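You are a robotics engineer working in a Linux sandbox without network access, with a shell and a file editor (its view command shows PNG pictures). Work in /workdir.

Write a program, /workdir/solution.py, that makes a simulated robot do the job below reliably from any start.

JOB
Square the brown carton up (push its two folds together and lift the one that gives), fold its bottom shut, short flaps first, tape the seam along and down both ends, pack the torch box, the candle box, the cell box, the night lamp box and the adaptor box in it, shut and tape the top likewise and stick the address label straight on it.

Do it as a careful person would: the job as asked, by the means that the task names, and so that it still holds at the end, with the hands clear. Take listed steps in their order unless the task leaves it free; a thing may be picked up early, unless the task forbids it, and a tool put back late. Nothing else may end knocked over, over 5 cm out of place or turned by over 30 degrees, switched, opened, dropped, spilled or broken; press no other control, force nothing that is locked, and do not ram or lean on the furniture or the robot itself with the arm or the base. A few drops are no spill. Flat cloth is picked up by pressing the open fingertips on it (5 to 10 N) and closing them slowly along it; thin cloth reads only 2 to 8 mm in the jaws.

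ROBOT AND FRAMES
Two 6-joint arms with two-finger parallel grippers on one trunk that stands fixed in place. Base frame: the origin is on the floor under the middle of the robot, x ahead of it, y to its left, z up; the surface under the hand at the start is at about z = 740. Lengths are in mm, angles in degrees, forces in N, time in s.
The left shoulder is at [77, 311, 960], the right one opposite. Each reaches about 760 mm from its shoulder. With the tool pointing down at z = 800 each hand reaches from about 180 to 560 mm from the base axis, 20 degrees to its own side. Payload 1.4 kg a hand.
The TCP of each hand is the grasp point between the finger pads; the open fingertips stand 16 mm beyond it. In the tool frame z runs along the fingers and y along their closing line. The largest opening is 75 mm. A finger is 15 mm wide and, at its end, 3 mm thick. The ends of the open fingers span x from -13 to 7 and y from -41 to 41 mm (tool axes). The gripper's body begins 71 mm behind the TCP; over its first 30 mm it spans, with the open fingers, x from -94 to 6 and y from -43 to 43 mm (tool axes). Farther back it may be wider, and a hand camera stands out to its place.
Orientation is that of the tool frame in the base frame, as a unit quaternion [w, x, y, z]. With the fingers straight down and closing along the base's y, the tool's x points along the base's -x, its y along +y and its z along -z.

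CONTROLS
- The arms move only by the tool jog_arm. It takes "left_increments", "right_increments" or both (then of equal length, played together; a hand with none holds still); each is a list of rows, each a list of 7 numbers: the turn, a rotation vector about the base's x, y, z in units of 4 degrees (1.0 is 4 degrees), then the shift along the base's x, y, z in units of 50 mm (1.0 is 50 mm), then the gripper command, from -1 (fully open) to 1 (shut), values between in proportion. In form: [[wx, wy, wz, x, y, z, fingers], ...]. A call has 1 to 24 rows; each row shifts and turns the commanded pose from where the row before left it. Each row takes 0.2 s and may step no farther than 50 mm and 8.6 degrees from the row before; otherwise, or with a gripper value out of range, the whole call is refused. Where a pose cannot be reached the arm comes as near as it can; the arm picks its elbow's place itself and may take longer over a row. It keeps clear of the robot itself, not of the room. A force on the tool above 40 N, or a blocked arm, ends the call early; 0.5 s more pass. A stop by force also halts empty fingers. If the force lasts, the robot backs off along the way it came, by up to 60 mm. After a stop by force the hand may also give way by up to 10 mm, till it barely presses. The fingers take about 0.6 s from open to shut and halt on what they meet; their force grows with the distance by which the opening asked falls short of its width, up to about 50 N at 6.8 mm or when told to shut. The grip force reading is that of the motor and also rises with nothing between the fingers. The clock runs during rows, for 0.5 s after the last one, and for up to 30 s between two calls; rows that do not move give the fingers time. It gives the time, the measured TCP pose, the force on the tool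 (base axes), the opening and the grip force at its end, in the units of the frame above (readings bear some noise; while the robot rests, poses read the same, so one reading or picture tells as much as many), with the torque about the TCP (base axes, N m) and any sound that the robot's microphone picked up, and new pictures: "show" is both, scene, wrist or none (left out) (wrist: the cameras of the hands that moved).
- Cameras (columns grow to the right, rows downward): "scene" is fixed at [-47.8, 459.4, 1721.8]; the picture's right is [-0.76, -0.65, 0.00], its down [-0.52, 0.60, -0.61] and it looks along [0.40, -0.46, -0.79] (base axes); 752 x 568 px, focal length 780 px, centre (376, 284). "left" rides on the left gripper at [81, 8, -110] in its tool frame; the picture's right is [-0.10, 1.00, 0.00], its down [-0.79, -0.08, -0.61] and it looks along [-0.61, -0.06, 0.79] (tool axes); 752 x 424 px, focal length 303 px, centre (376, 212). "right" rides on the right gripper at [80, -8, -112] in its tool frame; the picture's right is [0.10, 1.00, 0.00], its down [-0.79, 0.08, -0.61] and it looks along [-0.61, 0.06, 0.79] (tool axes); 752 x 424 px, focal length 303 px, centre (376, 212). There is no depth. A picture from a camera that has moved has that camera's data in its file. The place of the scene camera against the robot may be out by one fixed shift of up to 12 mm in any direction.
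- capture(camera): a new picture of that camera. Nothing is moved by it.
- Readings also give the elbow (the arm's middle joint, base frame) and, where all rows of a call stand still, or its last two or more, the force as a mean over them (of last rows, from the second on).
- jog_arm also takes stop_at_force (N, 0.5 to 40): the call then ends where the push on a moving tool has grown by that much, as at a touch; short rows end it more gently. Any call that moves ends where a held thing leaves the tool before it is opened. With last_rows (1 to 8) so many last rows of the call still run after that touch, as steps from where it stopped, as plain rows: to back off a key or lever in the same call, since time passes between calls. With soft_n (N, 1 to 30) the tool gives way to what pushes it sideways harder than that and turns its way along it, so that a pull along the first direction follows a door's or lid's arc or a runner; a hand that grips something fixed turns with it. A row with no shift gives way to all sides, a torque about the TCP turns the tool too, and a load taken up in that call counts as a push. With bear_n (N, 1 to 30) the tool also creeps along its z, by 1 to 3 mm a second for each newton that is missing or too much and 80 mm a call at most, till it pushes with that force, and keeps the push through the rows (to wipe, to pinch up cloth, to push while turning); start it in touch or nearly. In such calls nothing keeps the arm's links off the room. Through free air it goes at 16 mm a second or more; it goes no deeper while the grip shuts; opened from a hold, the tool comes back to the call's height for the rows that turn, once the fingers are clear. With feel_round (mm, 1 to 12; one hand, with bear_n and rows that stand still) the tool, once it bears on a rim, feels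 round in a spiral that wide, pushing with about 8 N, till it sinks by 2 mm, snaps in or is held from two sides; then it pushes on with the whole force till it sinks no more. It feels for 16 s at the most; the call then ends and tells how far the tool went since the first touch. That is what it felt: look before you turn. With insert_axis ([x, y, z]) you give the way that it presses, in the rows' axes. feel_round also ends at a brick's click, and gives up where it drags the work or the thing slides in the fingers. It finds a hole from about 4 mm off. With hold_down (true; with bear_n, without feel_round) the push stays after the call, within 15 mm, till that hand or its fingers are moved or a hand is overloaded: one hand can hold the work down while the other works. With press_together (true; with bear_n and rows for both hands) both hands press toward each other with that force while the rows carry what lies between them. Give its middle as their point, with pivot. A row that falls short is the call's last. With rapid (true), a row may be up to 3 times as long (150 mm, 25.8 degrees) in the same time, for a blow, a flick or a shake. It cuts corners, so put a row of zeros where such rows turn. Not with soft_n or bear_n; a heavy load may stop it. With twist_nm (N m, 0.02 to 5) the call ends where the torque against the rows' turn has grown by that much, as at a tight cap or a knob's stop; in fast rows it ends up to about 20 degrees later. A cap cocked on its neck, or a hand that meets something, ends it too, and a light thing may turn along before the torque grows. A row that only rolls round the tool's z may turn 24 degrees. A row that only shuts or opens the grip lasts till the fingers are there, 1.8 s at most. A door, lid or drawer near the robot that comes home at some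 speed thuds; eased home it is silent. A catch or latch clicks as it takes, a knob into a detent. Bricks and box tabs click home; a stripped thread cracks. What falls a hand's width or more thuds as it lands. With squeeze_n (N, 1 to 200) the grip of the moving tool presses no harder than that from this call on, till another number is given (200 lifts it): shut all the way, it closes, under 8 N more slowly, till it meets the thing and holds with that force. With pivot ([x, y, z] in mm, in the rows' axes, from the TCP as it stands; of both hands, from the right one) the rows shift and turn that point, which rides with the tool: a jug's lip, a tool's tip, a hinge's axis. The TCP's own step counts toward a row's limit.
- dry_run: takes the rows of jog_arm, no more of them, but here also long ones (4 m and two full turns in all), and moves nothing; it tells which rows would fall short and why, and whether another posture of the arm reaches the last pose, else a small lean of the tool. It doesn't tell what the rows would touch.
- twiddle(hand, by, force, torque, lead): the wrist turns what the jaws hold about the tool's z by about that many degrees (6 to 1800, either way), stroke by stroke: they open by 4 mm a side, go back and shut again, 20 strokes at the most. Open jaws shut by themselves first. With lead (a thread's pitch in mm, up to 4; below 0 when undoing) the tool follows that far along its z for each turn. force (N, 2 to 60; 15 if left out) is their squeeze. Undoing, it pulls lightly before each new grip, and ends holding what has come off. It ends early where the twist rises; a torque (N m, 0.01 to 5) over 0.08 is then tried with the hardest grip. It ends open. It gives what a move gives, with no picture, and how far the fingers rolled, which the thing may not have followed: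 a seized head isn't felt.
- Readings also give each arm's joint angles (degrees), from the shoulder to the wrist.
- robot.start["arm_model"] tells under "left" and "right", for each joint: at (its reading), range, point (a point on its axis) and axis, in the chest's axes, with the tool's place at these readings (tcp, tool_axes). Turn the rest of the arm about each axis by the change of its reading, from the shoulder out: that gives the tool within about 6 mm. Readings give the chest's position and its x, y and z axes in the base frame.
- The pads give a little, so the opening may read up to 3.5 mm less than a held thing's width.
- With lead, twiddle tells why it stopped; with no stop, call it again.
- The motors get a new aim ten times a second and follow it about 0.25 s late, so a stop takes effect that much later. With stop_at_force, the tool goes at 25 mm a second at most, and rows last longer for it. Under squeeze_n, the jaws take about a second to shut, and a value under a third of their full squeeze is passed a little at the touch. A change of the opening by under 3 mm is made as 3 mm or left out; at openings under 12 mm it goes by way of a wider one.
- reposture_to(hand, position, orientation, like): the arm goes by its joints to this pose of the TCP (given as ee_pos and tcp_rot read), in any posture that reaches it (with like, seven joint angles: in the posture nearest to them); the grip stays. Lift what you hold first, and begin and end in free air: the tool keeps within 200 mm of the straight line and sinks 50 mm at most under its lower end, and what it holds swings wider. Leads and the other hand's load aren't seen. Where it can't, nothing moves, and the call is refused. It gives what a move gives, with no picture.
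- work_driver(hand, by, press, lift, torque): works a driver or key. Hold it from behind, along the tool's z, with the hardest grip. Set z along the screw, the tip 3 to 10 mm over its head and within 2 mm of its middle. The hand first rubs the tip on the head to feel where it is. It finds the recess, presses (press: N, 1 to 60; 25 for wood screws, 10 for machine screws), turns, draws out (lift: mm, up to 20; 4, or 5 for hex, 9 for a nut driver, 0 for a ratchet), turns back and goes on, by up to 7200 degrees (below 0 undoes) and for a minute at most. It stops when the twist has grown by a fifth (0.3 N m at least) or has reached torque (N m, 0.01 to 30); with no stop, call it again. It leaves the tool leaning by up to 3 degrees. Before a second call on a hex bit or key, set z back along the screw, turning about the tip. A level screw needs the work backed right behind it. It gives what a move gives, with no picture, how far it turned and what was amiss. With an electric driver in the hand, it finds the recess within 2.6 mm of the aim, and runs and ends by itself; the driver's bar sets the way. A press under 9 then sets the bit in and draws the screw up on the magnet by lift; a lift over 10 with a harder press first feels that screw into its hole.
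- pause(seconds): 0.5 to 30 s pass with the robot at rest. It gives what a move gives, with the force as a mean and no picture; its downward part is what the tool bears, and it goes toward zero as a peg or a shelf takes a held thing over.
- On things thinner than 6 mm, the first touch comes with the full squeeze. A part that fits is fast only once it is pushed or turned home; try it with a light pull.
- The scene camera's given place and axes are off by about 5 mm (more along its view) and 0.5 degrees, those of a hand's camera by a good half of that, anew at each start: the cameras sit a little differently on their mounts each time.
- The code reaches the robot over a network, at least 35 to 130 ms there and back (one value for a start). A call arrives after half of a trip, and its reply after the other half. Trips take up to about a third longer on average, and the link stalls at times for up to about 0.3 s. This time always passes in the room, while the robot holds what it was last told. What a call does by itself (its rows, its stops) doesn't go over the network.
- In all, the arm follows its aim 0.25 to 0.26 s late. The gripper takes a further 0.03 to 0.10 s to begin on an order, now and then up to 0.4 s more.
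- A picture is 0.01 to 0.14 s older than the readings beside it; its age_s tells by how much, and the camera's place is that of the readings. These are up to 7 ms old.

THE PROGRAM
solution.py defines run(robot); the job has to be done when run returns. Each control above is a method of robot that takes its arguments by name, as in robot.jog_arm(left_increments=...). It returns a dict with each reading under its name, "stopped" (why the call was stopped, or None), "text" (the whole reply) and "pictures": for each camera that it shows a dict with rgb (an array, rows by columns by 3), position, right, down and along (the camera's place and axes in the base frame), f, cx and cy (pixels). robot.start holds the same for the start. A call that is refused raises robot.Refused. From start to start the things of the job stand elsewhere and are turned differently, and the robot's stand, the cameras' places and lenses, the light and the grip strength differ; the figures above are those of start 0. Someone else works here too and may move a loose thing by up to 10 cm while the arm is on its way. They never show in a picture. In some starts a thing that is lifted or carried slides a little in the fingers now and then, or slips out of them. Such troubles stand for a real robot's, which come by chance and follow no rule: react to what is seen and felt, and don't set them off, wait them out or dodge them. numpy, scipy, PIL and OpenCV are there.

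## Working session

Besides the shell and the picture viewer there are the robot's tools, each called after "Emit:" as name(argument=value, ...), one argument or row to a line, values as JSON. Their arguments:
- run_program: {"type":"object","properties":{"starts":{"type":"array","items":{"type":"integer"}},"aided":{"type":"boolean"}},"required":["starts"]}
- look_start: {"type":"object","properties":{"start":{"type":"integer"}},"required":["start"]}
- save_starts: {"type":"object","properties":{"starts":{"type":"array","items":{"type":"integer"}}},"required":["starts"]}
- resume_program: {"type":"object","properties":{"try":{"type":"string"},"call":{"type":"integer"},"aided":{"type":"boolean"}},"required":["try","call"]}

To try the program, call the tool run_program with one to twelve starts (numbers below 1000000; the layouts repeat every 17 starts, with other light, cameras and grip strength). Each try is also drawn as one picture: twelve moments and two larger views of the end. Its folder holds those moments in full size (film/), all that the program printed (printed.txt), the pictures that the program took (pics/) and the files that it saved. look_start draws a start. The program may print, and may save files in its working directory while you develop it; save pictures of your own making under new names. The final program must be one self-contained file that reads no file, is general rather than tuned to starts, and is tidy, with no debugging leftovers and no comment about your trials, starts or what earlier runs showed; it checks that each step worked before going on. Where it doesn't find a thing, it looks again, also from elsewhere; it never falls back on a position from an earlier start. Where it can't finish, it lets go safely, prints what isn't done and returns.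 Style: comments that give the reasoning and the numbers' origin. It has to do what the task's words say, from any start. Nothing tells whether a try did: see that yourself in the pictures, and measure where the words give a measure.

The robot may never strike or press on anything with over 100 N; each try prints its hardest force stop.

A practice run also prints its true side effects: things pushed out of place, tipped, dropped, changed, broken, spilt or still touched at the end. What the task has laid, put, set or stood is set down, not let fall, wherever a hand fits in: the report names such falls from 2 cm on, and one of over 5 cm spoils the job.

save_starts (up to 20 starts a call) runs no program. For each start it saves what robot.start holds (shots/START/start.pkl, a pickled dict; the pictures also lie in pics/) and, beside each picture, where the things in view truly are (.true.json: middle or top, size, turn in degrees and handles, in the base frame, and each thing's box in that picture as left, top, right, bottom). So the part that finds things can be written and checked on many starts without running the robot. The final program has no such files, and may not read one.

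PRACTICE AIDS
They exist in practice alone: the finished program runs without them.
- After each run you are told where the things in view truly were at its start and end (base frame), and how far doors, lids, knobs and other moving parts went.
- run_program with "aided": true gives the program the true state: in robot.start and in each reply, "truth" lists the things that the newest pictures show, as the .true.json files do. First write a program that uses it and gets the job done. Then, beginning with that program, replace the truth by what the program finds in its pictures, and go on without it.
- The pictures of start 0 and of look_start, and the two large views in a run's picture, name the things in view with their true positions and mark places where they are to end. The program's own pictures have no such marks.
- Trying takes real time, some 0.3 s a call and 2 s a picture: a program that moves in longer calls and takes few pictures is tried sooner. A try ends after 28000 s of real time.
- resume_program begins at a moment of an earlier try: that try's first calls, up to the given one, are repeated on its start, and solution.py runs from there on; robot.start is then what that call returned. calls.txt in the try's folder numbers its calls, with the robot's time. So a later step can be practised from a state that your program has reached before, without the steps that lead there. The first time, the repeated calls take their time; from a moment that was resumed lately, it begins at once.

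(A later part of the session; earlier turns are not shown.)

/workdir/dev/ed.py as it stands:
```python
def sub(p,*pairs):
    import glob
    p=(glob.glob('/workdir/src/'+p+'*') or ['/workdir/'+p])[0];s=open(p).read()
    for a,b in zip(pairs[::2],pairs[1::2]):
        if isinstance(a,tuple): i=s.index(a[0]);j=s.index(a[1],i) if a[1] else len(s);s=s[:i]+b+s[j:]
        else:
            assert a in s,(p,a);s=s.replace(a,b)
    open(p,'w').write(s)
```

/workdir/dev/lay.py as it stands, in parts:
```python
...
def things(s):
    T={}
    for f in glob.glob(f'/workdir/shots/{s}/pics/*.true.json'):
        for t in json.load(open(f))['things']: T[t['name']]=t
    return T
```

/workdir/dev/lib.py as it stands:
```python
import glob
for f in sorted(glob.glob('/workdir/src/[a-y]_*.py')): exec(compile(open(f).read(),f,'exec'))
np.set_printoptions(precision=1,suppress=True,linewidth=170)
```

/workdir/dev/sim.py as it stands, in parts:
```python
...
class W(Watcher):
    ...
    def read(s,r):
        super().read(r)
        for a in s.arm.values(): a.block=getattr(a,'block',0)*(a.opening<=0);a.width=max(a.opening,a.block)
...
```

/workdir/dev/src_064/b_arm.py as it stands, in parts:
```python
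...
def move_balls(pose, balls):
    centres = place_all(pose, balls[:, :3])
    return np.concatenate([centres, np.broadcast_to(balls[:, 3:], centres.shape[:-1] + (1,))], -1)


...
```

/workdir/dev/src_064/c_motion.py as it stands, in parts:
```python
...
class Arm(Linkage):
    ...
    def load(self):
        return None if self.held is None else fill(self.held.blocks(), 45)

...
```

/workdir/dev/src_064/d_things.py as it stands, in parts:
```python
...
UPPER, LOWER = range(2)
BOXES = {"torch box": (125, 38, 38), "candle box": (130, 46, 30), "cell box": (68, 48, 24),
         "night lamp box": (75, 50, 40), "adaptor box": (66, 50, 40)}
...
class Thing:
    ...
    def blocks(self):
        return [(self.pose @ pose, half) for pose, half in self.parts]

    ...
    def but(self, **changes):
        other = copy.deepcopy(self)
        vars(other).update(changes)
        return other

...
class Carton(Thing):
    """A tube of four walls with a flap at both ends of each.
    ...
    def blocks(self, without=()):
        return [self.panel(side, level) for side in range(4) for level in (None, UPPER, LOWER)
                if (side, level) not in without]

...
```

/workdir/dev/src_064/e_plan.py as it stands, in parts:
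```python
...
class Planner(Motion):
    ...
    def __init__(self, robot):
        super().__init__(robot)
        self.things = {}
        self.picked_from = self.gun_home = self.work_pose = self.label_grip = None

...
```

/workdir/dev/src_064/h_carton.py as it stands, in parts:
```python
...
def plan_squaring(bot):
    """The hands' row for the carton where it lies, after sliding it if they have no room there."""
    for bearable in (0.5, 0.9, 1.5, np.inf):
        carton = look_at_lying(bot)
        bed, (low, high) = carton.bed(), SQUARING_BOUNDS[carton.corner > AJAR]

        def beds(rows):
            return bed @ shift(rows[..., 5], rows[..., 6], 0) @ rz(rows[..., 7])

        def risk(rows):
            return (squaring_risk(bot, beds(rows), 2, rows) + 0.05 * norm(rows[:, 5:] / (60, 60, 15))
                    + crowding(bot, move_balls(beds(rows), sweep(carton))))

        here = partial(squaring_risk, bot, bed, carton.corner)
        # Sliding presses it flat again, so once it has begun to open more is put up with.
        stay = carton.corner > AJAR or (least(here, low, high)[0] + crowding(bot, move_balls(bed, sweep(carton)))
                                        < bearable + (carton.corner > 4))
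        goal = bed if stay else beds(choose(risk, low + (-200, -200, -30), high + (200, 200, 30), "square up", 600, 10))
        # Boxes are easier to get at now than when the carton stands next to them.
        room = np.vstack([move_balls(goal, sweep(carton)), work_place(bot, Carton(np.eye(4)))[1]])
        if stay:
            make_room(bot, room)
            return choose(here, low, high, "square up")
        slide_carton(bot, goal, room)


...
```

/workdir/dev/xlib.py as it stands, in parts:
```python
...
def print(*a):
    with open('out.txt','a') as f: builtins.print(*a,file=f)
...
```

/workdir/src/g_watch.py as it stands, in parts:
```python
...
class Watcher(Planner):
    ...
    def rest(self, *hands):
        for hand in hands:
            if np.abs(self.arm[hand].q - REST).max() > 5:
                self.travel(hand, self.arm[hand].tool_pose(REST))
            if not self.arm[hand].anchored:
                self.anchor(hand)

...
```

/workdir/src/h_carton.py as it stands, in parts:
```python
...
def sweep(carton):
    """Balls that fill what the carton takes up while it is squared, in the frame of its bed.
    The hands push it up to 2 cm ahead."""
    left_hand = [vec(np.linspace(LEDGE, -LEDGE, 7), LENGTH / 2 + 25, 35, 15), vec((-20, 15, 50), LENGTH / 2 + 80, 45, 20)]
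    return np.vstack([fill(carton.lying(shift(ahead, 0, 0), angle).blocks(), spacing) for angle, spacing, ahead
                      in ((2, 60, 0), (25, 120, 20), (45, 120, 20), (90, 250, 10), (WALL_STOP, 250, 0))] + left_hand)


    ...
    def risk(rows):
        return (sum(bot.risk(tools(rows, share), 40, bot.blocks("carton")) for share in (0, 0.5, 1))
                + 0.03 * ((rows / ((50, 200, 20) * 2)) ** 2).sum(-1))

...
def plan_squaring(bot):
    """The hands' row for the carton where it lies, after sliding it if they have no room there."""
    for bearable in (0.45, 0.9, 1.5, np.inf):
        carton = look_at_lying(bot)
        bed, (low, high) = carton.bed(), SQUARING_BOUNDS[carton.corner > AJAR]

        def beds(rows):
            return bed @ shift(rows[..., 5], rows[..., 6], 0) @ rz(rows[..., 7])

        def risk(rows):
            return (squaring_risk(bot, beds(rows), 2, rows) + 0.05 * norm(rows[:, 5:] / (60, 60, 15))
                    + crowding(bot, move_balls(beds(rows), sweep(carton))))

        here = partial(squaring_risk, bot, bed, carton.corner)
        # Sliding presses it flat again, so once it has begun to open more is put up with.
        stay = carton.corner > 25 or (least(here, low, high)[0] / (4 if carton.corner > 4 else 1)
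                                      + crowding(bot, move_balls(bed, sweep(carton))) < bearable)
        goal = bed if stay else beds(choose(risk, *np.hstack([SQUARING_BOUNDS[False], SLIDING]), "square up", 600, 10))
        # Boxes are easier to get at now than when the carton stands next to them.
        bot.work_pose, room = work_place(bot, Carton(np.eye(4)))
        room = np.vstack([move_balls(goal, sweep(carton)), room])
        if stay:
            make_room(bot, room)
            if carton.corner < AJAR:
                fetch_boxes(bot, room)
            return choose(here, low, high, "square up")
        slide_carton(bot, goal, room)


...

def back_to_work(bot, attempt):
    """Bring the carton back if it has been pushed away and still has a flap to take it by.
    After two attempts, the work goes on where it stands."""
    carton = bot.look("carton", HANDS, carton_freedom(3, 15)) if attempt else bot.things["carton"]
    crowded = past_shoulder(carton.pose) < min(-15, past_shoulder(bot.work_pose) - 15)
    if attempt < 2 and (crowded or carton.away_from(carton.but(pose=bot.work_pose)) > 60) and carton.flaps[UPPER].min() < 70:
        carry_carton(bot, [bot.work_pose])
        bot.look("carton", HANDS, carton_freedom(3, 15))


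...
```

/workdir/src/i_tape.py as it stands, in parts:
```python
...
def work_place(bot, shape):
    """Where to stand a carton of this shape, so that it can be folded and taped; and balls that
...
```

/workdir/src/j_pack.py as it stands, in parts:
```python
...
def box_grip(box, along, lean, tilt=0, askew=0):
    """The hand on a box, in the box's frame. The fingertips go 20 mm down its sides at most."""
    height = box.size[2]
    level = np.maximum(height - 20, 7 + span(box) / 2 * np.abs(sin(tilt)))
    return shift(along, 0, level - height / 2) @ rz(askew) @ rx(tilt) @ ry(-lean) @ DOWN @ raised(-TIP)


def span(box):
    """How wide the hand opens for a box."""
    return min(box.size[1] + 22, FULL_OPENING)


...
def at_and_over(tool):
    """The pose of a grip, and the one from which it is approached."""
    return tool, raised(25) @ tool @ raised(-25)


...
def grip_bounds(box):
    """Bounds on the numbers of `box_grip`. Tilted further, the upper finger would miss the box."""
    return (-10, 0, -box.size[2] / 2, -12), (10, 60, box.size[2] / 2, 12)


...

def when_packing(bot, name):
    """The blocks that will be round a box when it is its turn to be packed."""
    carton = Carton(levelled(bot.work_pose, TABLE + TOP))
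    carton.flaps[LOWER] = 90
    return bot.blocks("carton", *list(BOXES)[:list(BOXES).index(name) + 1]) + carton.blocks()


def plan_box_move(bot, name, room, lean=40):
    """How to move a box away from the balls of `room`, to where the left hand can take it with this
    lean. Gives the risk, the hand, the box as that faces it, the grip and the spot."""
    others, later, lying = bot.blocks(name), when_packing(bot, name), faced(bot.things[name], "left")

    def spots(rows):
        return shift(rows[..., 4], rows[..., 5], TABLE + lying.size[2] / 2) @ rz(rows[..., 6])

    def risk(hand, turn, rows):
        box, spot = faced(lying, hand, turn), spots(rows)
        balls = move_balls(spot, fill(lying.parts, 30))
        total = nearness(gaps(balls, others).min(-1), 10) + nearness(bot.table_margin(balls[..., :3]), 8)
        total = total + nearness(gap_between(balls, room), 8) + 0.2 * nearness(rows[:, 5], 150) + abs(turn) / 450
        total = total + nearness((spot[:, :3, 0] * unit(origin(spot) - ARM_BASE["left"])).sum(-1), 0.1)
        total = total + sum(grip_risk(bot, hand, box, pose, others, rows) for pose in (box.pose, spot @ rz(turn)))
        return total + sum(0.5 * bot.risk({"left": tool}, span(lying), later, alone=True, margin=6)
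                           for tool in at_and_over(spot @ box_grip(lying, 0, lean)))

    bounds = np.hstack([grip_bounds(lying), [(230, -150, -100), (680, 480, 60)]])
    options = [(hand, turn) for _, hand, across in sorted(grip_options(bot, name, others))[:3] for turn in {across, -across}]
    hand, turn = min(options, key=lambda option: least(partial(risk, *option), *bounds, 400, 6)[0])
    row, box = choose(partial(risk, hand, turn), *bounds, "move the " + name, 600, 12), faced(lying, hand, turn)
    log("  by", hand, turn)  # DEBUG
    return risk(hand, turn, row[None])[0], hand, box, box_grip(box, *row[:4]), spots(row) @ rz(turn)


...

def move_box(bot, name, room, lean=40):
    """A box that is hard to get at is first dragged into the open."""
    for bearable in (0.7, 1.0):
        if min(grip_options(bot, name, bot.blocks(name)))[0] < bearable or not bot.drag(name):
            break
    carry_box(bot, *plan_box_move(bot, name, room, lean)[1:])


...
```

```bash
cd /workdir; for i in 7 16 10; do echo "--- $i"; grep -E "^== (0|5|6|7|8|9|10) |grips|plan move the .* box|drag|by (left|right) -?[09]|stand the|plan pack" /tmp/sim_$i.txt | sed 's/  */ /g' | cut -c1-110; done; python - <<'EOF'
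import pickle,numpy as np
for i in (7,16,10):
    P=pickle.load(open(f'/workdir/dev/lay/{i}.pkl','rb'))
    print(i,{n:(int(p[0,3]),int(p[1,3]),int(np.degrees(np.arctan2(p[1,0],p[0,0])))) for n,p in P.items()})
EOF
```

```text
--- 7
== 0 squaring the carton t=0 cpu=0
 plan stand the carton [430.6 -32. -37.7] risk 0.59
 plan move the torch box [ -8.8 38.6 -1.6 0.1 656.6 37.5 -21.4] risk 0.29
 by left 0
 plan move the candle box [ 3.3 27.3 -0.1 0.4 353.2 170.7 27.4] risk 0.66
 by right 0
 grips torch box 0.03 0.03
 grips candle box 0.02 0.02
 grips cell box 0.02 0.02
 grips night lamp box 0.02 0.02
 grips adaptor box 0.45 0.41
 plan stand the carton [431.5 -31.6 -37.5] risk 0.29
 plan stand the carton [430.4 -29.4 -37.2] risk 0.29
 plan stand the carton [431.3 -30. -37.4] risk 0.29
== 5 turning the carton over t=337 cpu=29
 plan stand the carton [427. 36.7 -25.9] risk 0.73
 plan move the candle box [ 5.9 20.7 4.2 0.3 360.3 -150. -37.3] risk 0.73
 by left 0
 plan move the night lamp box [ -6.1 23.9 0.8 0.8 626.4 176.3 -10.2] risk 0.36
 by left 0
 by right 0
 plan stand the carton [426. 36.3 -25.8] risk 0.44
== 6 packing the torch box t=442 cpu=43
 plan move the torch box [ 7. 41.9 -4.7 -6.4 651.4 61.4 -36.3] risk 0.98
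 by left 0
 plan pack the torch box [ 27.6 42. 10. 2.5 -4.1 -17.2 -2.7 -19.7 -1.7] risk 0.96
 plan pack the torch box [ 10.3 2.9 -7.3 -22.6 -2.1 -20.8 -2. ] risk 0.50
== 7 packing the candle box t=483 cpu=52
 plan pack the candle box [ 33.7 37.2 10. 1.3 -8.7 -10.6 7.6 -14.3 19.2] risk 0.66
 plan pack the candle box [ 10.7 1. -1.6 -27.9 7.2 -6.5 -1.1] risk 0.40
== 8 packing the cell box t=506 cpu=56
 plan move the cell box [ -5.5 29.9 -5.7 -0.5 495.6 172.2 -9.6] risk 0.26
 by left 0
 plan pack the cell box [ 11.6 -0.8 10.3 -16.1 -3.9 -1.8 0.2 11.6 21. ] risk 0.60
 plan pack the cell box [ 10.5 -14.4 -1.7 -4.3 0.3 11.2 21.3] risk 0.54
== 9 packing the night lamp box t=545 cpu=64
 plan pack the night lamp box [ 18. 42. 12. 6.5 -15.9 -17.4 -4.7 -11.7 15. ] risk 0.46
 plan pack the night lamp box [ 12. -3.1 -4. -13.7 -11.6 -9.7 5.3] risk 0.38
== 10 packing the adaptor box t=568 cpu=67
 plan move the adaptor box [ 2.5 44. -5.7 -0.1 346.6 -123.9 -55. ] risk 2.24
 by left 90
 plan pack the adaptor box [ 5.4 42. 12. -1.5 -3.5 -35.8 4.5 -10.7 -7.3] risk 0.54
 plan pack the adaptor box [ 11.8 -0.8 -5.8 -32.8 3.1 -18.9 6.2] risk 0.50
--- 16
== 0 squaring the carton t=0 cpu=0
 plan stand the carton [456.5 -42.1 -40.6] risk 0.54
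 grips torch box 0.03 0.03
 grips candle box 0.03 0.03
 grips cell box 0.35 0.16
 grips night lamp box 0.18 0.18
 grips adaptor box 0.54 0.50
 plan stand the carton [457.7 -43.8 -40.4] risk 0.54
 plan stand the carton [456.8 -44.2 -40.6] risk 0.53
 plan stand the carton [456.1 -44.7 -40.5] risk 0.53
== 5 turning the carton over t=301 cpu=31
 plan stand the carton [458.5 71.7 -26.8] risk 0.79
 plan move the candle box [ 4.5 30. 0.9 1.1 599.1 170.3 -23.5] risk 0.42
 by left 0
 by left 0
 plan stand the carton [459.4 73.2 -26.1] risk 0.64
== 6 packing the torch box t=383 cpu=47
 plan move the torch box [ -7.7 48.7 -6. -2.5 437.8 -104.8 -2.1] risk 0.61
 by right 0
 plan pack the torch box [ 32. 42. 10.7 1.2 -2.8 -25.9 2.3 -19.9 13.7] risk 0.55
 plan pack the torch box [ 11. 1.5 -11.8 -20. 3.1 -25. 5. ] risk 0.37
== 7 packing the candle box t=437 cpu=58
 plan pack the candle box [ 33.7 39. 8.7 -4.2 -1.9 -22. -0.2 -7.7 8.8] risk 0.72
 plan pack the candle box [ 10.7 1.1 -3.9 -15.4 5.9 -10.4 12.1] risk 0.42
== 8 packing the cell box t=462 cpu=63
 plan move the cell box [ 4.2 49.6 -3.4 9.6 461.4 241.7 -11.4] risk 2.04
 by left 0
 plan pack the cell box [ 10.4 -1.4 10.4 -12.3 11.9 -32.5 1.8 12.8 18.1] risk 0.60
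 plan pack the cell box [ 10.7 -11.5 -1.7 -8.4 1.9 11.1 20.4] risk 0.55
== 9 packing the night lamp box t=504 cpu=76
 plan move the night lamp box [ 1.5 34.9 10.5 4.4 661.7 199.2 -11.2] risk 0.39
 by left 0
 plan pack the night lamp box [ 12.7 39.2 11.6 0.2 -11.9 -20.8 -10.3 -12. 2.6] risk 0.42
 plan pack the night lamp box [ 11.6 -3.3 -12. -7.6 -12.6 -10.1 -2.9] risk 0.39
== 10 packing the adaptor box t=539 cpu=82
 plan move the adaptor box [-10. 51.6 -18.8 -8.3 413.5 -86.9 15.7] risk 1.21
 by right 0
 plan pack the adaptor box [ 2.9 42. 11.6 -5.8 -12.6 -28.7 -4.5 -23.9 -9.4] risk 0.50
 plan pack the adaptor box [ 11.9 -4. -13.6 -22. -3.5 -24.5 4. ] risk 0.49
--- 10
== 0 squaring the carton t=0 cpu=0
 plan stand the carton [430.5 -54.9 -38.1] risk 0.51
 plan move the adaptor box [ 4. 41.2 0.4 0.1 345.3 259.3 45.6] risk 0.12
 by right 0
 plan stand the carton [430.1 -54.9 -37.6] risk 0.36
 grips torch box 0.02 0.02
 grips candle box 0.02 0.03
 grips cell box 0.09 0.53
 plan move the cell box [ 2.9 33.6 -12. -6. 643.7 106.8 7.1] risk 0.44
 by left 0
 grips night lamp box 0.02 0.02
 grips adaptor box 0.02 0.02
 plan stand the carton [431.6 -54. -38.5] risk 0.36
 plan stand the carton [429.9 -54.1 -38.2] risk 0.36
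 plan stand the carton [430.9 -55.3 -39.4] risk 0.36
== 5 turning the carton over t=358 cpu=33
 plan stand the carton [438.2 67. -26.7] risk 0.51
 plan move the candle box [ 1.6 27. 0. 0. 636.7 291. 3.7] risk 0.49
 by left 0
 by left 0
 plan stand the carton [435.7 63.3 -25.1] risk 0.36
== 6 packing the torch box t=437 cpu=44
 plan pack the torch box [ 32.2 39.7 9.9 -0.5 -4.8 -17.8 4. -18.2 4. ] risk 0.57
 plan pack the torch box [ 10.7 0.9 -4.4 -22.8 5.8 -17.3 -7.7] risk 0.37
== 7 packing the candle box t=462 cpu=48
 plan pack the candle box [ 30. 38.4 8.6 1.8 -1.9 -26.9 3.4 -11.3 -11.3] risk 0.72
 plan pack the candle box [ 9.3 1.4 -0.5 -27.9 3.1 -10. -3.7] risk 0.52
== 8 packing the cell box t=487 cpu=53
 drag cell box left [-70. 65.3 -43.8 36.6] risk 0.67
 plan move the cell box [ 2.5 11.7 -6.4 -5.2 495.9 246.5 -42.6] risk 0.24
 by left 0
 plan pack the cell box [ 3.1 -5.2 11.9 -16.4 -4.7 -22.5 -0.3 16. 23.8] risk 0.47
 plan pack the cell box [ 11.5 -18.4 -17.7 -4.7 -0.1 11.3 23.5] risk 0.45
== 9 packing the night lamp box t=536 cpu=60
 plan pack the night lamp box [ 13.9 40.2 12. 2.3 -11.6 -4. -9. -12.7 -6.9] risk 0.41
 plan pack the night lamp box [ 12. 3.7 -4.2 -13.6 -7.7 -9.9 5. ] risk 0.38
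== 10 packing the adaptor box t=559 cpu=63
 plan move the adaptor box [ 1.6 8.2 -0.1 -0.2 533.9 250.5 -4.6] risk 0.07
 by left 0
 plan pack the adaptor box [ 5.1 42. 11.6 -0.4 -9.8 -36.6 2.9 -24.7 2.6] risk 0.51
 plan pack the adaptor box [ 12. -2.2 -7.1 -29.1 1.7 -24.4 1.4] risk 0.49
7 {'carton': (463, -231, -89), 'table': (635, -247, 0), 'gun': (444, -590, 5), 'feeder': (690, -383, -11), 'board': (844, -80, 1), 'torch box': (559, 6, -3), 'candle box': (377, 45, -25), 'cell box': (552, 125, -28), 'night lamp box': (460, 159, 78), 'adaptor box': (708, 128, 88)}
16 {'carton': (522, -190, -90), 'table': (696, -198, 0), 'gun': (458, -524, 2), 'feeder': (740, -360, 0), 'board': (891, -37, 0), 'torch box': (411, 261, 34), 'candle box': (599, 135, -74), 'cell box': (724, 147, -31), 'night lamp box': (569, 260, 2), 'adaptor box': (704, -37, 78)}
10 {'carton': (385, -149, -84), 'table': (635, -143, 0), 'gun': (455, -473, -1), 'feeder': (677, -289, 12), 'board': (827, 30, 0), 'torch box': (500, 257, -22), 'candle box': (376, 136, -15), 'cell box': (606, 92, 64), 'night lamp box': (671, 219, 16), 'adaptor box': (598, -136, -11)}
```

```bash
cd /workdir; export OMP_NUM_THREADS=1 OPENBLAS_NUM_THREADS=1; cat > /tmp/e.py <<'EOF'
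exec(open('/workdir/dev/ed.py').read())
sub('j_',
('def when_packing', '    others, later, lying'), '''def when_packing(bot, name):
    """The blocks that will be round a box when it is its turn to be packed."""
    if bot.to_pack is None:
        upright = Carton(np.eye(4))
        upright.flaps[LOWER] = 90
        bot.to_pack = upright.but(pose=work_place(bot, upright)[0])
    return bot.blocks("carton", *list(BOXES)[:list(BOXES).index(name) + 1]) + bot.to_pack.blocks()


def plan_box_move(bot, name, room, lean=None):
    """How to move a box away from the balls of `room`, to where the left hand can take it with this
    lean. Without one it isn't due yet, and may be moved again. Gives the risk, the hand, the box as
    that faces it, the grip and the spot."""
''',
('        return total + sum(0.5 * bot.risk({"left": tool}, span(lying), later', '    bounds = np.hstack([grip_bounds(lying)'),
'''        then = sum(0.5 * bot.risk({"left": tool}, span(lying), later, alone=True, margin=6)
                   for tool in at_and_over(spot @ box_grip(lying, 0, 40 if lean is None else lean)))
        return total + (0.6 * then / (0.6 + then) if lean is None else then)

''',
'def move_box(bot, name, room, lean=40):', 'def move_box(bot, name, room, lean=None):',
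'''    back_to_work(bot, attempt)
    bot.rest("right")
    left, low''', '''    back_to_work(bot, attempt)
    bot.rest("right")
    bot.to_pack = bot.things["carton"]
    left, low''')
sub('e_', 'self.work_pose = self.label_grip', 'self.work_pose = self.to_pack = self.label_grip')
sub('h_', '''        bot.work_pose, room = work_place(bot, Carton(np.eye(4)))
        room = np.vstack([move_balls(goal, sweep(carton)), room])
''', '''        room = np.vstack([move_balls(goal, sweep(carton)), work_place(bot, Carton(np.eye(4)))[1]])
''')
EOF
python /tmp/e.py; cat > dev/simbox.sh <<'EOF'
for i in "$@"; do echo -n "$i: "; grep -E "^== (0|5|6|7|8|9|10) |grips|plan move the .* box|drag" /tmp/sim_$i.txt | awk '/^==/{printf "[%s] ",$2;next} /grips/{if ($NF-$(NF-1)>0.1) printf "g:%s %s>%s ",$2,$(NF-1),$NF;next} /drag/{printf "DRAG ";next} {printf "%s(%s) ",$4,$NF}'; echo; done
EOF
time python dev/sim.py 1,16,10,7,13,5,2,12 --to 11 --over 12 2>&1 | grep -v "fold the flaps\|stand the carton" | cut -c1-170; sh dev/simbox.sh 1 16 10 7 13 5 2 12
```

```text
16 10 packing the adaptor box: no room to move the adaptor box sim 531s calls 287 pics 114 cpu 88s 
     turn the carton over  risk 1.57 (| | | | | joint:4 finger:-1 |) 
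     !! IK tip_over 401 left [ 20.2  65.4  25.8  49.2  34.5 -20.6] -7.5 
     move the cell box  risk 1.30 (risk8:8 risk150:-56 | | | | | |) 
     move the adaptor box  risk 10.66 (risk150:-110 grip_risk4:-7 | joint:3 | palm:-5 grip_risk4:-7 | | | |)
1 ok sim 625s calls 339 pics 135 cpu 100s 
10 ok sim 603s calls 329 pics 129 cpu 83s
7 ok sim 622s calls 341 pics 130 cpu 103s 
     pack the torch box  risk 1.83 (wall:-1 | wall:4 wall:2 wall:4 wall:4 wall:3 rim:8 rim:9 | | | joint:3 |) 
     move the adaptor box  risk 2.40 (risk150:-121 risk0.1:0 grip_risk4:0 | | grip_risk4:0 | | | |)
13 ok sim 561s calls 309 pics 125 cpu 71s
5 ok sim 528s calls 288 pics 120 cpu 66s 
2 ok sim 577s calls 310 pics 125 cpu 75s
12 ok sim 516s calls 278 pics 118 cpu 75s 
1: [0] candle(0.60) cell(0.26) night(0.97) adaptor(0.90) [5] [6] torch(0.43) [7] [8] cell(0.24) [9] [10] 
16: [0] g:torch 0.03>0.14 g:candle 0.03>0.53 candle(0.41) [5] [6] torch(0.67) [7] [8] cell(1.30) [9] night(0.39) [10] adaptor(10.66) 
10: [0] adaptor(0.94) g:candle 0.02>8.50 candle(0.73) g:cell 0.09>2.09 cell(0.53) [5] candle(0.68) [6] [7] [8] cell(0.16) [9] [10] adaptor(0.07) 
7: [0] torch(0.39) candle(1.01) g:candle 0.02>8.64 candle(1.01) g:night 0.02>0.25 night(0.36) [5] candle(0.80) [6] torch(0.55) [7] [8] cell(0.23) [9] [10] adaptor(2.40) 
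13: [0] g:candle 0.02>24.03 candle(0.09) [5] [6] [7] [8] cell(0.11) [9] night(0.47) [10] adaptor(0.39) 
5: [0] night(0.06) g:adaptor 0.07>0.32 adaptor(0.42) [5] [6] [7] [8] cell(0.12) [9] [10] 
2: [0] candle(0.08) night(0.18) [5] [6] [7] [8] cell(0.07) [9] [10] adaptor(0.27) 
12: [0] night(0.14) [5] [6] [7] [8] [9] [10] adaptor(0.69) 
real	5m44.896s
user	10m31.708s
sys	0m10.401s
```

```bash
cd /workdir && ls && cat /tmp/sim_16.txt | tail -60
```

```text
__pycache__
dev
old
pics
runs
shots
solution.py
src
start0
  view left 1.00 [-200.2  232.2  335.9] [ 60.  -4.  92.  56. 130. -38.]
  view right 1.00 [-189.7 -242.9  357.6] [ 35. -21. 101.  56. 118. -55.]
  plan turn the carton over [-66.7  40.4  11.7   0.  -14.3  43.5  52.    0.5] risk 1.57
     why | | | | | joint:4 finger:-1 |
!! IK tip_over 401 left [ 20.2  65.4  25.8  49.2  34.5 -20.6] -7.5
  view left 1.00 [-231.1  279.1  393.1] [ 58.  -4.  85.  50. 133. -51.]
  view right 1.00 [-179.5 -214.7  315.6] [ 16.  -1.  89.  54. 108. -39.]
  plan stand the carton [458.7  72.1 -26.5] risk 0.64
     why risk10:10 | | | | | | | |
  plan carry the carton [18.4 13.5  0.2 14.   5.5] risk 0.02
  by left 0
  view left 1.00 [-200.3  229.1  358.5] [ 27. -26. 108.  54. 105. -49.]
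  view right 1.00 [-189.7 -213.7  254. ] [42. 19. 83. 63. 85.  3.]
  plan stand the carton [458.5  71.4 -26.4] risk 0.64
     why risk10:10 | | | | | | | |
== 6 packing the torch box t=377 cpu=47
  view left 1.00 [-124.1  141.4  216.7] [ -3.  -5. 129.  30.  82. -49.]
  plan move the torch box [-10.   45.6  -6.   -4.7 437.4 -93.7 -18.1] risk 0.67
     why risk150:-94 | | | | | |
  by left 0
  width 38.0
  plan pack the torch box [ 32.8  41.3  10.4   0.9  -5.2 -23.    4.2 -20.   -0.6] risk 0.53
     why | | | | |
  width 38.0
  plan pack the torch box [ 10.    0.3  -9.9 -26.2   3.4 -25.    8.3] risk 0.36
  slot
== 7 packing the candle box t=424 cpu=56
  view left 1.00 [-155.6  169.9  241.2] [ 10.  13. 114.  -4.  96. -52.]
  plan pack the candle box [ 29.6  37.6   8.7   2.8 -10.9 -18.2   5.4 -18.6  17.4] risk 0.76
     why wall:2 | wall:4 rim:8 rim:7 | | | |
  width 46.0
  plan pack the candle box [ 10.3   2.4  -2.3 -17.3   5.2 -12.1   1.3] risk 0.53
     why wall:4 | wall:4 rim:8 | |
  slot
== 8 packing the cell box t=447 cpu=62
  view left 1.00 [-154.3  161.5  213.9] [ 10.  50.  54.  57.  73. -73.]
  plan move the cell box [ -3.1  46.9   0.4  11.2 384.8 -55.6 -26.5] risk 1.30
     why risk8:8 risk150:-56 | | | | | |
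  by left 0
  width 48.0
  plan pack the cell box [ 22.2   5.6  12.  -15.9 -12.5 -31.9  -6.3   4.4  19.8] risk 0.96
     why rim:5 | rim:5 rim:7 rim:8 | | | |
  width 48.0
  plan pack the cell box [ 11.9 -20.  -10.   -6.3  -7.5   7.2  15. ] risk 0.71
     why rim:5 | rim:5 rim:9 | |
  slot
== 9 packing the night lamp box t=492 cpu=75
  view left 1.00 [-115.   105.9  188.2] [ -3.  46.  65.  50.  84. -22.]
  plan move the night lamp box [ -0.6  25.7  11.5   1.9 636.6 200.5 -10.8] risk 0.39
  by left 0
  width 50.0
  plan pack the night lamp box [ 16.5  41.6  12.   -5.5  -0.4 -17.  -14.   -6.6  -8.7] risk 0.43
     why | | | | |
  width 50.0
  plan pack the night lamp box [ 12.    1.1 -13.8 -15.4  -8.4 -15.7   7.8] risk 0.37
  slot
== 10 packing the adaptor box t=528 cpu=81
  view left 1.00 [-109.5  147.   255.5] [ 33.  55.  60.  -5. 112. -78.]
  plan move the adaptor box [  10.    48.    15.8   12.   400.  -110.4   25.9] risk 10.66
     why risk150:-110 grip_risk4:-7 | joint:3 | palm:-5 grip_risk4:-7 | | | |
```

```bash
cd /workdir && cat src/j_*.py
```

```text
# ---------------------------------------------------------------------------------------------
# Packing. The boxes go in two lanes toward the far end, which leaves the near flap room to be
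# creased. A slot is a box's place along and across the carton and the height of what it lies on.
# ---------------------------------------------------------------------------------------------

SLOTS = dict(zip(BOXES, ((38, -35, 0), (37, 32, 0), (-4, 31, 30), (55, -31, 38), (70, 31, 30))))
FLOOR = 8.5 - DEPTH / 2 - 1.5   # two layers of flaps, from the carton's middle
RELEASE = 8.0                   # there is room for the fingers to open by this much
GENTLY = 12.0                   # newtons; enough for a box, and too little to dent it


def box_grip(box, along, lean, tilt=0, askew=0):
    """The hand on a box, in the box's frame. The fingertips go 20 mm down its sides at most."""
    height = box.size[2]
    level = np.maximum(height - 20, 7 + span(box) / 2 * np.abs(sin(tilt)))
    return shift(along, 0, level - height / 2) @ rz(askew) @ rx(tilt) @ ry(-lean) @ DOWN @ raised(-TIP)


def span(box):
    """How wide the hand opens for a box."""
    return min(box.size[1] + 22, FULL_OPENING)


def faced(box, hand, turn=0):
    """The same box, described with its x pointing away from the arm: along it, or at `turn` to that."""
    turn += 90 * (box.size[1] > box.size[0])
    turn += 180 * ((box.pose @ rz(turn))[:2, 0] @ (origin(box.pose) - ARM_BASE[hand])[:2] < 0)
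    return box.reframed(rz(turn))


def at_and_over(tool):
    """The pose of a grip, and the one from which it is approached."""
    return tool, raised(25) @ tool @ raised(-25)


def pick_box(bot, hand, name, grip):
    arm = bot.arm[hand]
    bot.hover(hand, name, lambda box: at_and_over(box.pose @ grip)[1], span(bot.things[name]))
    box = bot.things[name]
    tool = box.pose @ grip
    bot.settle({hand: tool})
    width = bot.fingers(hand, 0, GENTLY, rows=7)
    log("  width", width)  # DEBUG
    if not -6 < width - box.size[1] < 10:       # a box that is gripped aslant reads wider
        raise Trouble("the %s was missed" % name)
    box.pose = tool @ shift(0, origin(inverse(tool) @ arm.pose)[1], 0) @ inverse(grip)
    bot.take(hand, name)
    bot.move({hand: at_and_over(tool)[1]}, learn=0.7)


def put_box(bot, hand, pose, opening):
    tool = pose @ inverse(bot.arm[hand].held.pose)
    bot.settle({hand: raised(12) @ tool}, 2.5)
    bot.move({hand: raised(-3) @ tool}, speed=30)
    if origin(bot.arm[hand].pose - tool)[2] > 18:       # the lowest box is 24 mm high
        raise Trouble("the %s does not go down" % bot.arm[hand].holds)
    bot.release(hand, opening)


def grip_bounds(box):
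    """Bounds on the numbers of `box_grip`. Tilted further, the upper finger would miss the box."""
    return (-10, 0, -box.size[2] / 2, -12), (10, 60, box.size[2] / 2, 12)


def grip_risk(bot, hand, box, pose, blocks, rows):
    """The risk in taking the box from this pose, or in leaving it there."""
    aslant = 0.3 * np.abs(rows[:, 2:4]).sum(-1)     # a degree adds this much to the width between the pads
    total = 0.05 * ((rows[:, :4] / (30, 100, 10, 10)) ** 2).sum(-1)
    total = total + 0.5 * nearness(span(box) - box.size[1] - aslant - 8, 4)
    return total + sum(0.7 * bot.risk({hand: tool}, span(box), blocks, alone=True)
                       for tool in at_and_over(pose @ box_grip(box, *rows.T[:4])))


def grip_options(bot, name, blocks):
    """(Least risk, hand, turn) for each hand and each way round in which it can span the box."""
    boxes = {(hand, turn): faced(bot.things[name], hand, turn) for hand in HANDS for turn in (0, 90)}
    return [(least(partial(grip_risk, bot, hand, box, box.pose, blocks), *grip_bounds(box))[0], hand, turn)
            for (hand, turn), box in boxes.items() if box.size[1] < FULL_OPENING - 6]


def when_packing(bot, name):
    """The blocks that will be round a box when it is its turn to be packed."""
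    if bot.to_pack is None:
        upright = Carton(np.eye(4))
        upright.flaps[LOWER] = 90
        bot.to_pack = upright.but(pose=work_place(bot, upright)[0])
    return bot.blocks("carton", *list(BOXES)[:list(BOXES).index(name) + 1]) + bot.to_pack.blocks()


def plan_box_move(bot, name, room, lean=None):
    """How to move a box away from the balls of `room`, to where the left hand can take it with this
    lean. Without one it isn't due yet, and may be moved again. Gives the risk, the hand, the box as
    that faces it, the grip and the spot."""
    others, later, lying = bot.blocks(name), when_packing(bot, name), faced(bot.things[name], "left")

    def spots(rows):
        return shift(rows[..., 4], rows[..., 5], TABLE + lying.size[2] / 2) @ rz(rows[..., 6])

    def risk(hand, turn, rows):
        box, spot = faced(lying, hand, turn), spots(rows)
        balls = move_balls(spot, fill(lying.parts, 30))
        total = nearness(gaps(balls, others).min(-1), 10) + nearness(bot.table_margin(balls[..., :3]), 8)
        total = total + nearness(gap_between(balls, room), 8) + 0.2 * nearness(rows[:, 5], 150) + abs(turn) / 450
        total = total + nearness((spot[:, :3, 0] * unit(origin(spot) - ARM_BASE["left"])).sum(-1), 0.1)
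        total = total + sum(grip_risk(bot, hand, box, pose, others, rows) for pose in (box.pose, spot @ rz(turn)))
        then = sum(0.5 * bot.risk({"left": tool}, span(lying), later, alone=True, margin=6)
                   for tool in at_and_over(spot @ box_grip(lying, 0, 40 if lean is None else lean)))
        return total + (0.6 * then / (0.6 + then) if lean is None else then)

    bounds = np.hstack([grip_bounds(lying), [(230, -150, -100), (680, 480, 60)]])
    options = [(hand, turn) for _, hand, across in sorted(grip_options(bot, name, others))[:3] for turn in {across, -across}]
    hand, turn = min(options, key=lambda option: least(partial(risk, *option), *bounds, 400, 6)[0])
    row, box = choose(partial(risk, hand, turn), *bounds, "move the " + name, 600, 12), faced(lying, hand, turn)
    log("  by", hand, turn)  # DEBUG
    return risk(hand, turn, row[None])[0], hand, box, box_grip(box, *row[:4]), spots(row) @ rz(turn)


def carry_box(bot, hand, box, grip, spot):
    bot.things[box.name] = box
    bot.rest(OTHER[hand])
    pick_box(bot, hand, box.name, grip)
    bot.travel(hand, at_and_over(spot @ grip)[1], 180)
    put_box(bot, hand, spot, span(box))
    bot.move({hand: at_and_over(spot @ grip)[1]}, speed=150)
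    bot.things[box.name] = faced(box.but(pose=spot), "left")
    bot.rest("right")


def move_box(bot, name, room, lean=None):
    """A box that is hard to get at is first dragged into the open."""
    for bearable in (0.7, 1.0):
        if min(grip_options(bot, name, bot.blocks(name)))[0] < bearable or not bot.drag(name):
            break
    carry_box(bot, *plan_box_move(bot, name, room, lean)[1:])


def fetch_boxes(bot, room):
    """Boxes that would be hard to get at behind the carton are fetched while that lies flat, if there is a place for them."""
    for name in BOXES:
        now, later = (min(grip_options(bot, name, blocks))[0] for blocks in (bot.blocks(name), when_packing(bot, name)))
        log("  grips", name, "%.2f %.2f" % (now, later))  # DEBUG
        if later > now + 0.2:
            try:
                value, *plan = plan_box_move(bot, name, room)
            except Trouble:
                continue
            if value < later + 0.5:
                carry_box(bot, *plan)
                bot.rest("left")


def way_in(carton, box, row, share):
    """The box on its way into its slot (share 0) from above the flaps (1). The row gives its tilt
    toward the middle, then how far ahead and how pitched it is at three points of the way."""
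    along, across, level = SLOTS[box.name]
    weights = [np.interp(share, (0, 0.25, 0.5, 1), point) for point in np.eye(4)[1:]]
    middle = vec(along + row[..., 1:4] @ weights, across * (1 - share),
                 FLOOR + level + box.size[2] / 2 + (200 - level) * share)
    return levelled(carton.pose) @ shift(middle) @ rx(row[..., 0] * np.sign(across)) @ ry(-row[..., 4:] @ weights)


def way_in_risk(bot, box, grip, rows):
    """From palm to camera the hand is nearly as long as the carton. Brushing a wall does no harm,
    but nothing may come down on the rim."""
    carton, opening = bot.things["carton"], box.size[1] + RELEASE
    rim = [(pose @ raised(half[2]), half * (1, 1, 0)) for pose, half in (carton.panel(side, UPPER) for side in range(4))]
    total, steps = 0.03 * ((rows / (8, 40, 40, 40, 25, 25, 25)) ** 2).sum(-1), []
    for share in np.linspace(0, 1, 13):
        at = way_in(carton, box, rows, share)
        balls = np.concatenate([move_balls(at @ grip, sparse(hand_balls(opening))),
                                move_balls(at, vec(*corners(box.parts).T, 0))], -2)
        steps.append(nearness(gaps(balls, rim).min(-1) - 4, 6) + 0.5 * nearness(gaps(balls, carton.blocks()[1::3]).min(-1), 3)
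                     + 0.5 * nearness(gaps(balls, carton.blocks()[::3]).min(-1), 3))
        if share in (0, 0.5, 1):
            total = total + bot.risk({"left": at @ grip}, opening, bot.blocks("carton", box.name))
    return total + np.max(steps, 0) + np.mean(steps, 0)


def fell_in(bot, name):
    """Whether the box has slipped out over the carton, and does not lie anywhere outside it."""
    def beyond_walls():
        return (np.abs(origin(inverse(bot.things["carton"].pose) @ bot.things[name].pose))[:2] - (LENGTH / 2, WIDTH / 2)).max()

    if beyond_walls() > 25:
        return False
    try:
        bot.look(name, HANDS)
    except Trouble:
        return True
    return beyond_walls() < 0


def pack_box(name, bot, attempt):
    if attempt and fell_in(bot, name):
        del bot.things[name]
        return
    back_to_work(bot, attempt)
    bot.rest("right")
    bot.to_pack = bot.things["carton"]
    left, low, high = bot.arm["left"], (0, -20, -30, -40, -20, -25, -25), (12, 20, 30, 40, 20, 25, 25)

    def packing(rows):
        return 0.15 * (rows[:, 0] / 30) ** 2 + way_in_risk(bot, box, box_grip(box, *rows.T[:2]), rows[:, 2:])

    def picking_too(rows):
        return packing(rows) + sum(bot.risk({"left": tool}, span(box), bot.blocks(name))
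                                   for tool in at_and_over(box.pose @ box_grip(box, *rows.T[:2])))

    box = bot.things[name] = faced(bot.look(name, ["left"]), "left")
    bounds = (-20, -15) + low, (12 + box.size[0] / 6, 42) + high
    value, row = least(packing, *bounds)
    if least(picking_too, *bounds)[0] > value + 0.5:
        move_box(bot, name, fill(bot.things["carton"].blocks(), 110), row[1])
        box = bot.things[name]
    pick_box(bot, "left", name, box_grip(box, *choose(picking_too, *bounds, "pack the " + name)[:2]))
    held = left.held

    def tools(row, *shares):
        return [way_in(bot.things["carton"], box, row, share) @ inverse(held.pose) for share in shares]

    bot.travel("left", tools(np.zeros(7), 1)[0], 180)
    bot.check_hold("left", CAMERA_ERRORS, 10)
    if not bot.glance("carton", CAMERA_ERRORS, carton_freedom(1, 3, 0)):
        bot.look("carton", ["right"], carton_freedom(1, 10, 0))
        bot.rest("right")
    row = choose(partial(way_in_risk, bot, box, inverse(held.pose)), low, high, "pack the " + name)
    bot.move({"left": tools(row, 1)}, learn=0.8)
    try:
        bot.move({"left": tools(row, 0.85, 0.7)}, learn=0.6)
        bot.move({"left": tools(row, 0.5, 0.25)})
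        put_box(bot, "left", way_in(bot.things["carton"], box, row, 0), box.size[1] + RELEASE)
    finally:    # on any other way out, the hand would catch on the carton
        bot.relax("left")
        way_out = [tool for tool in tools(row, 0.25, 0.5, 0.75) if origin(tool - left.pose)[2] > 0]
        bot.move({"left": way_out + tools(row, 1)}, speed=100)
    del bot.things[name]
    peek(bot, "left"); log("  slot", *[(n[:3], place(inverse(bot.robot.G @ bot.things["carton"].pose), t["centre"]).round(), t["tilt"]) for n, t in bot.robot.T.items() if n == name])  # DEBUG
```

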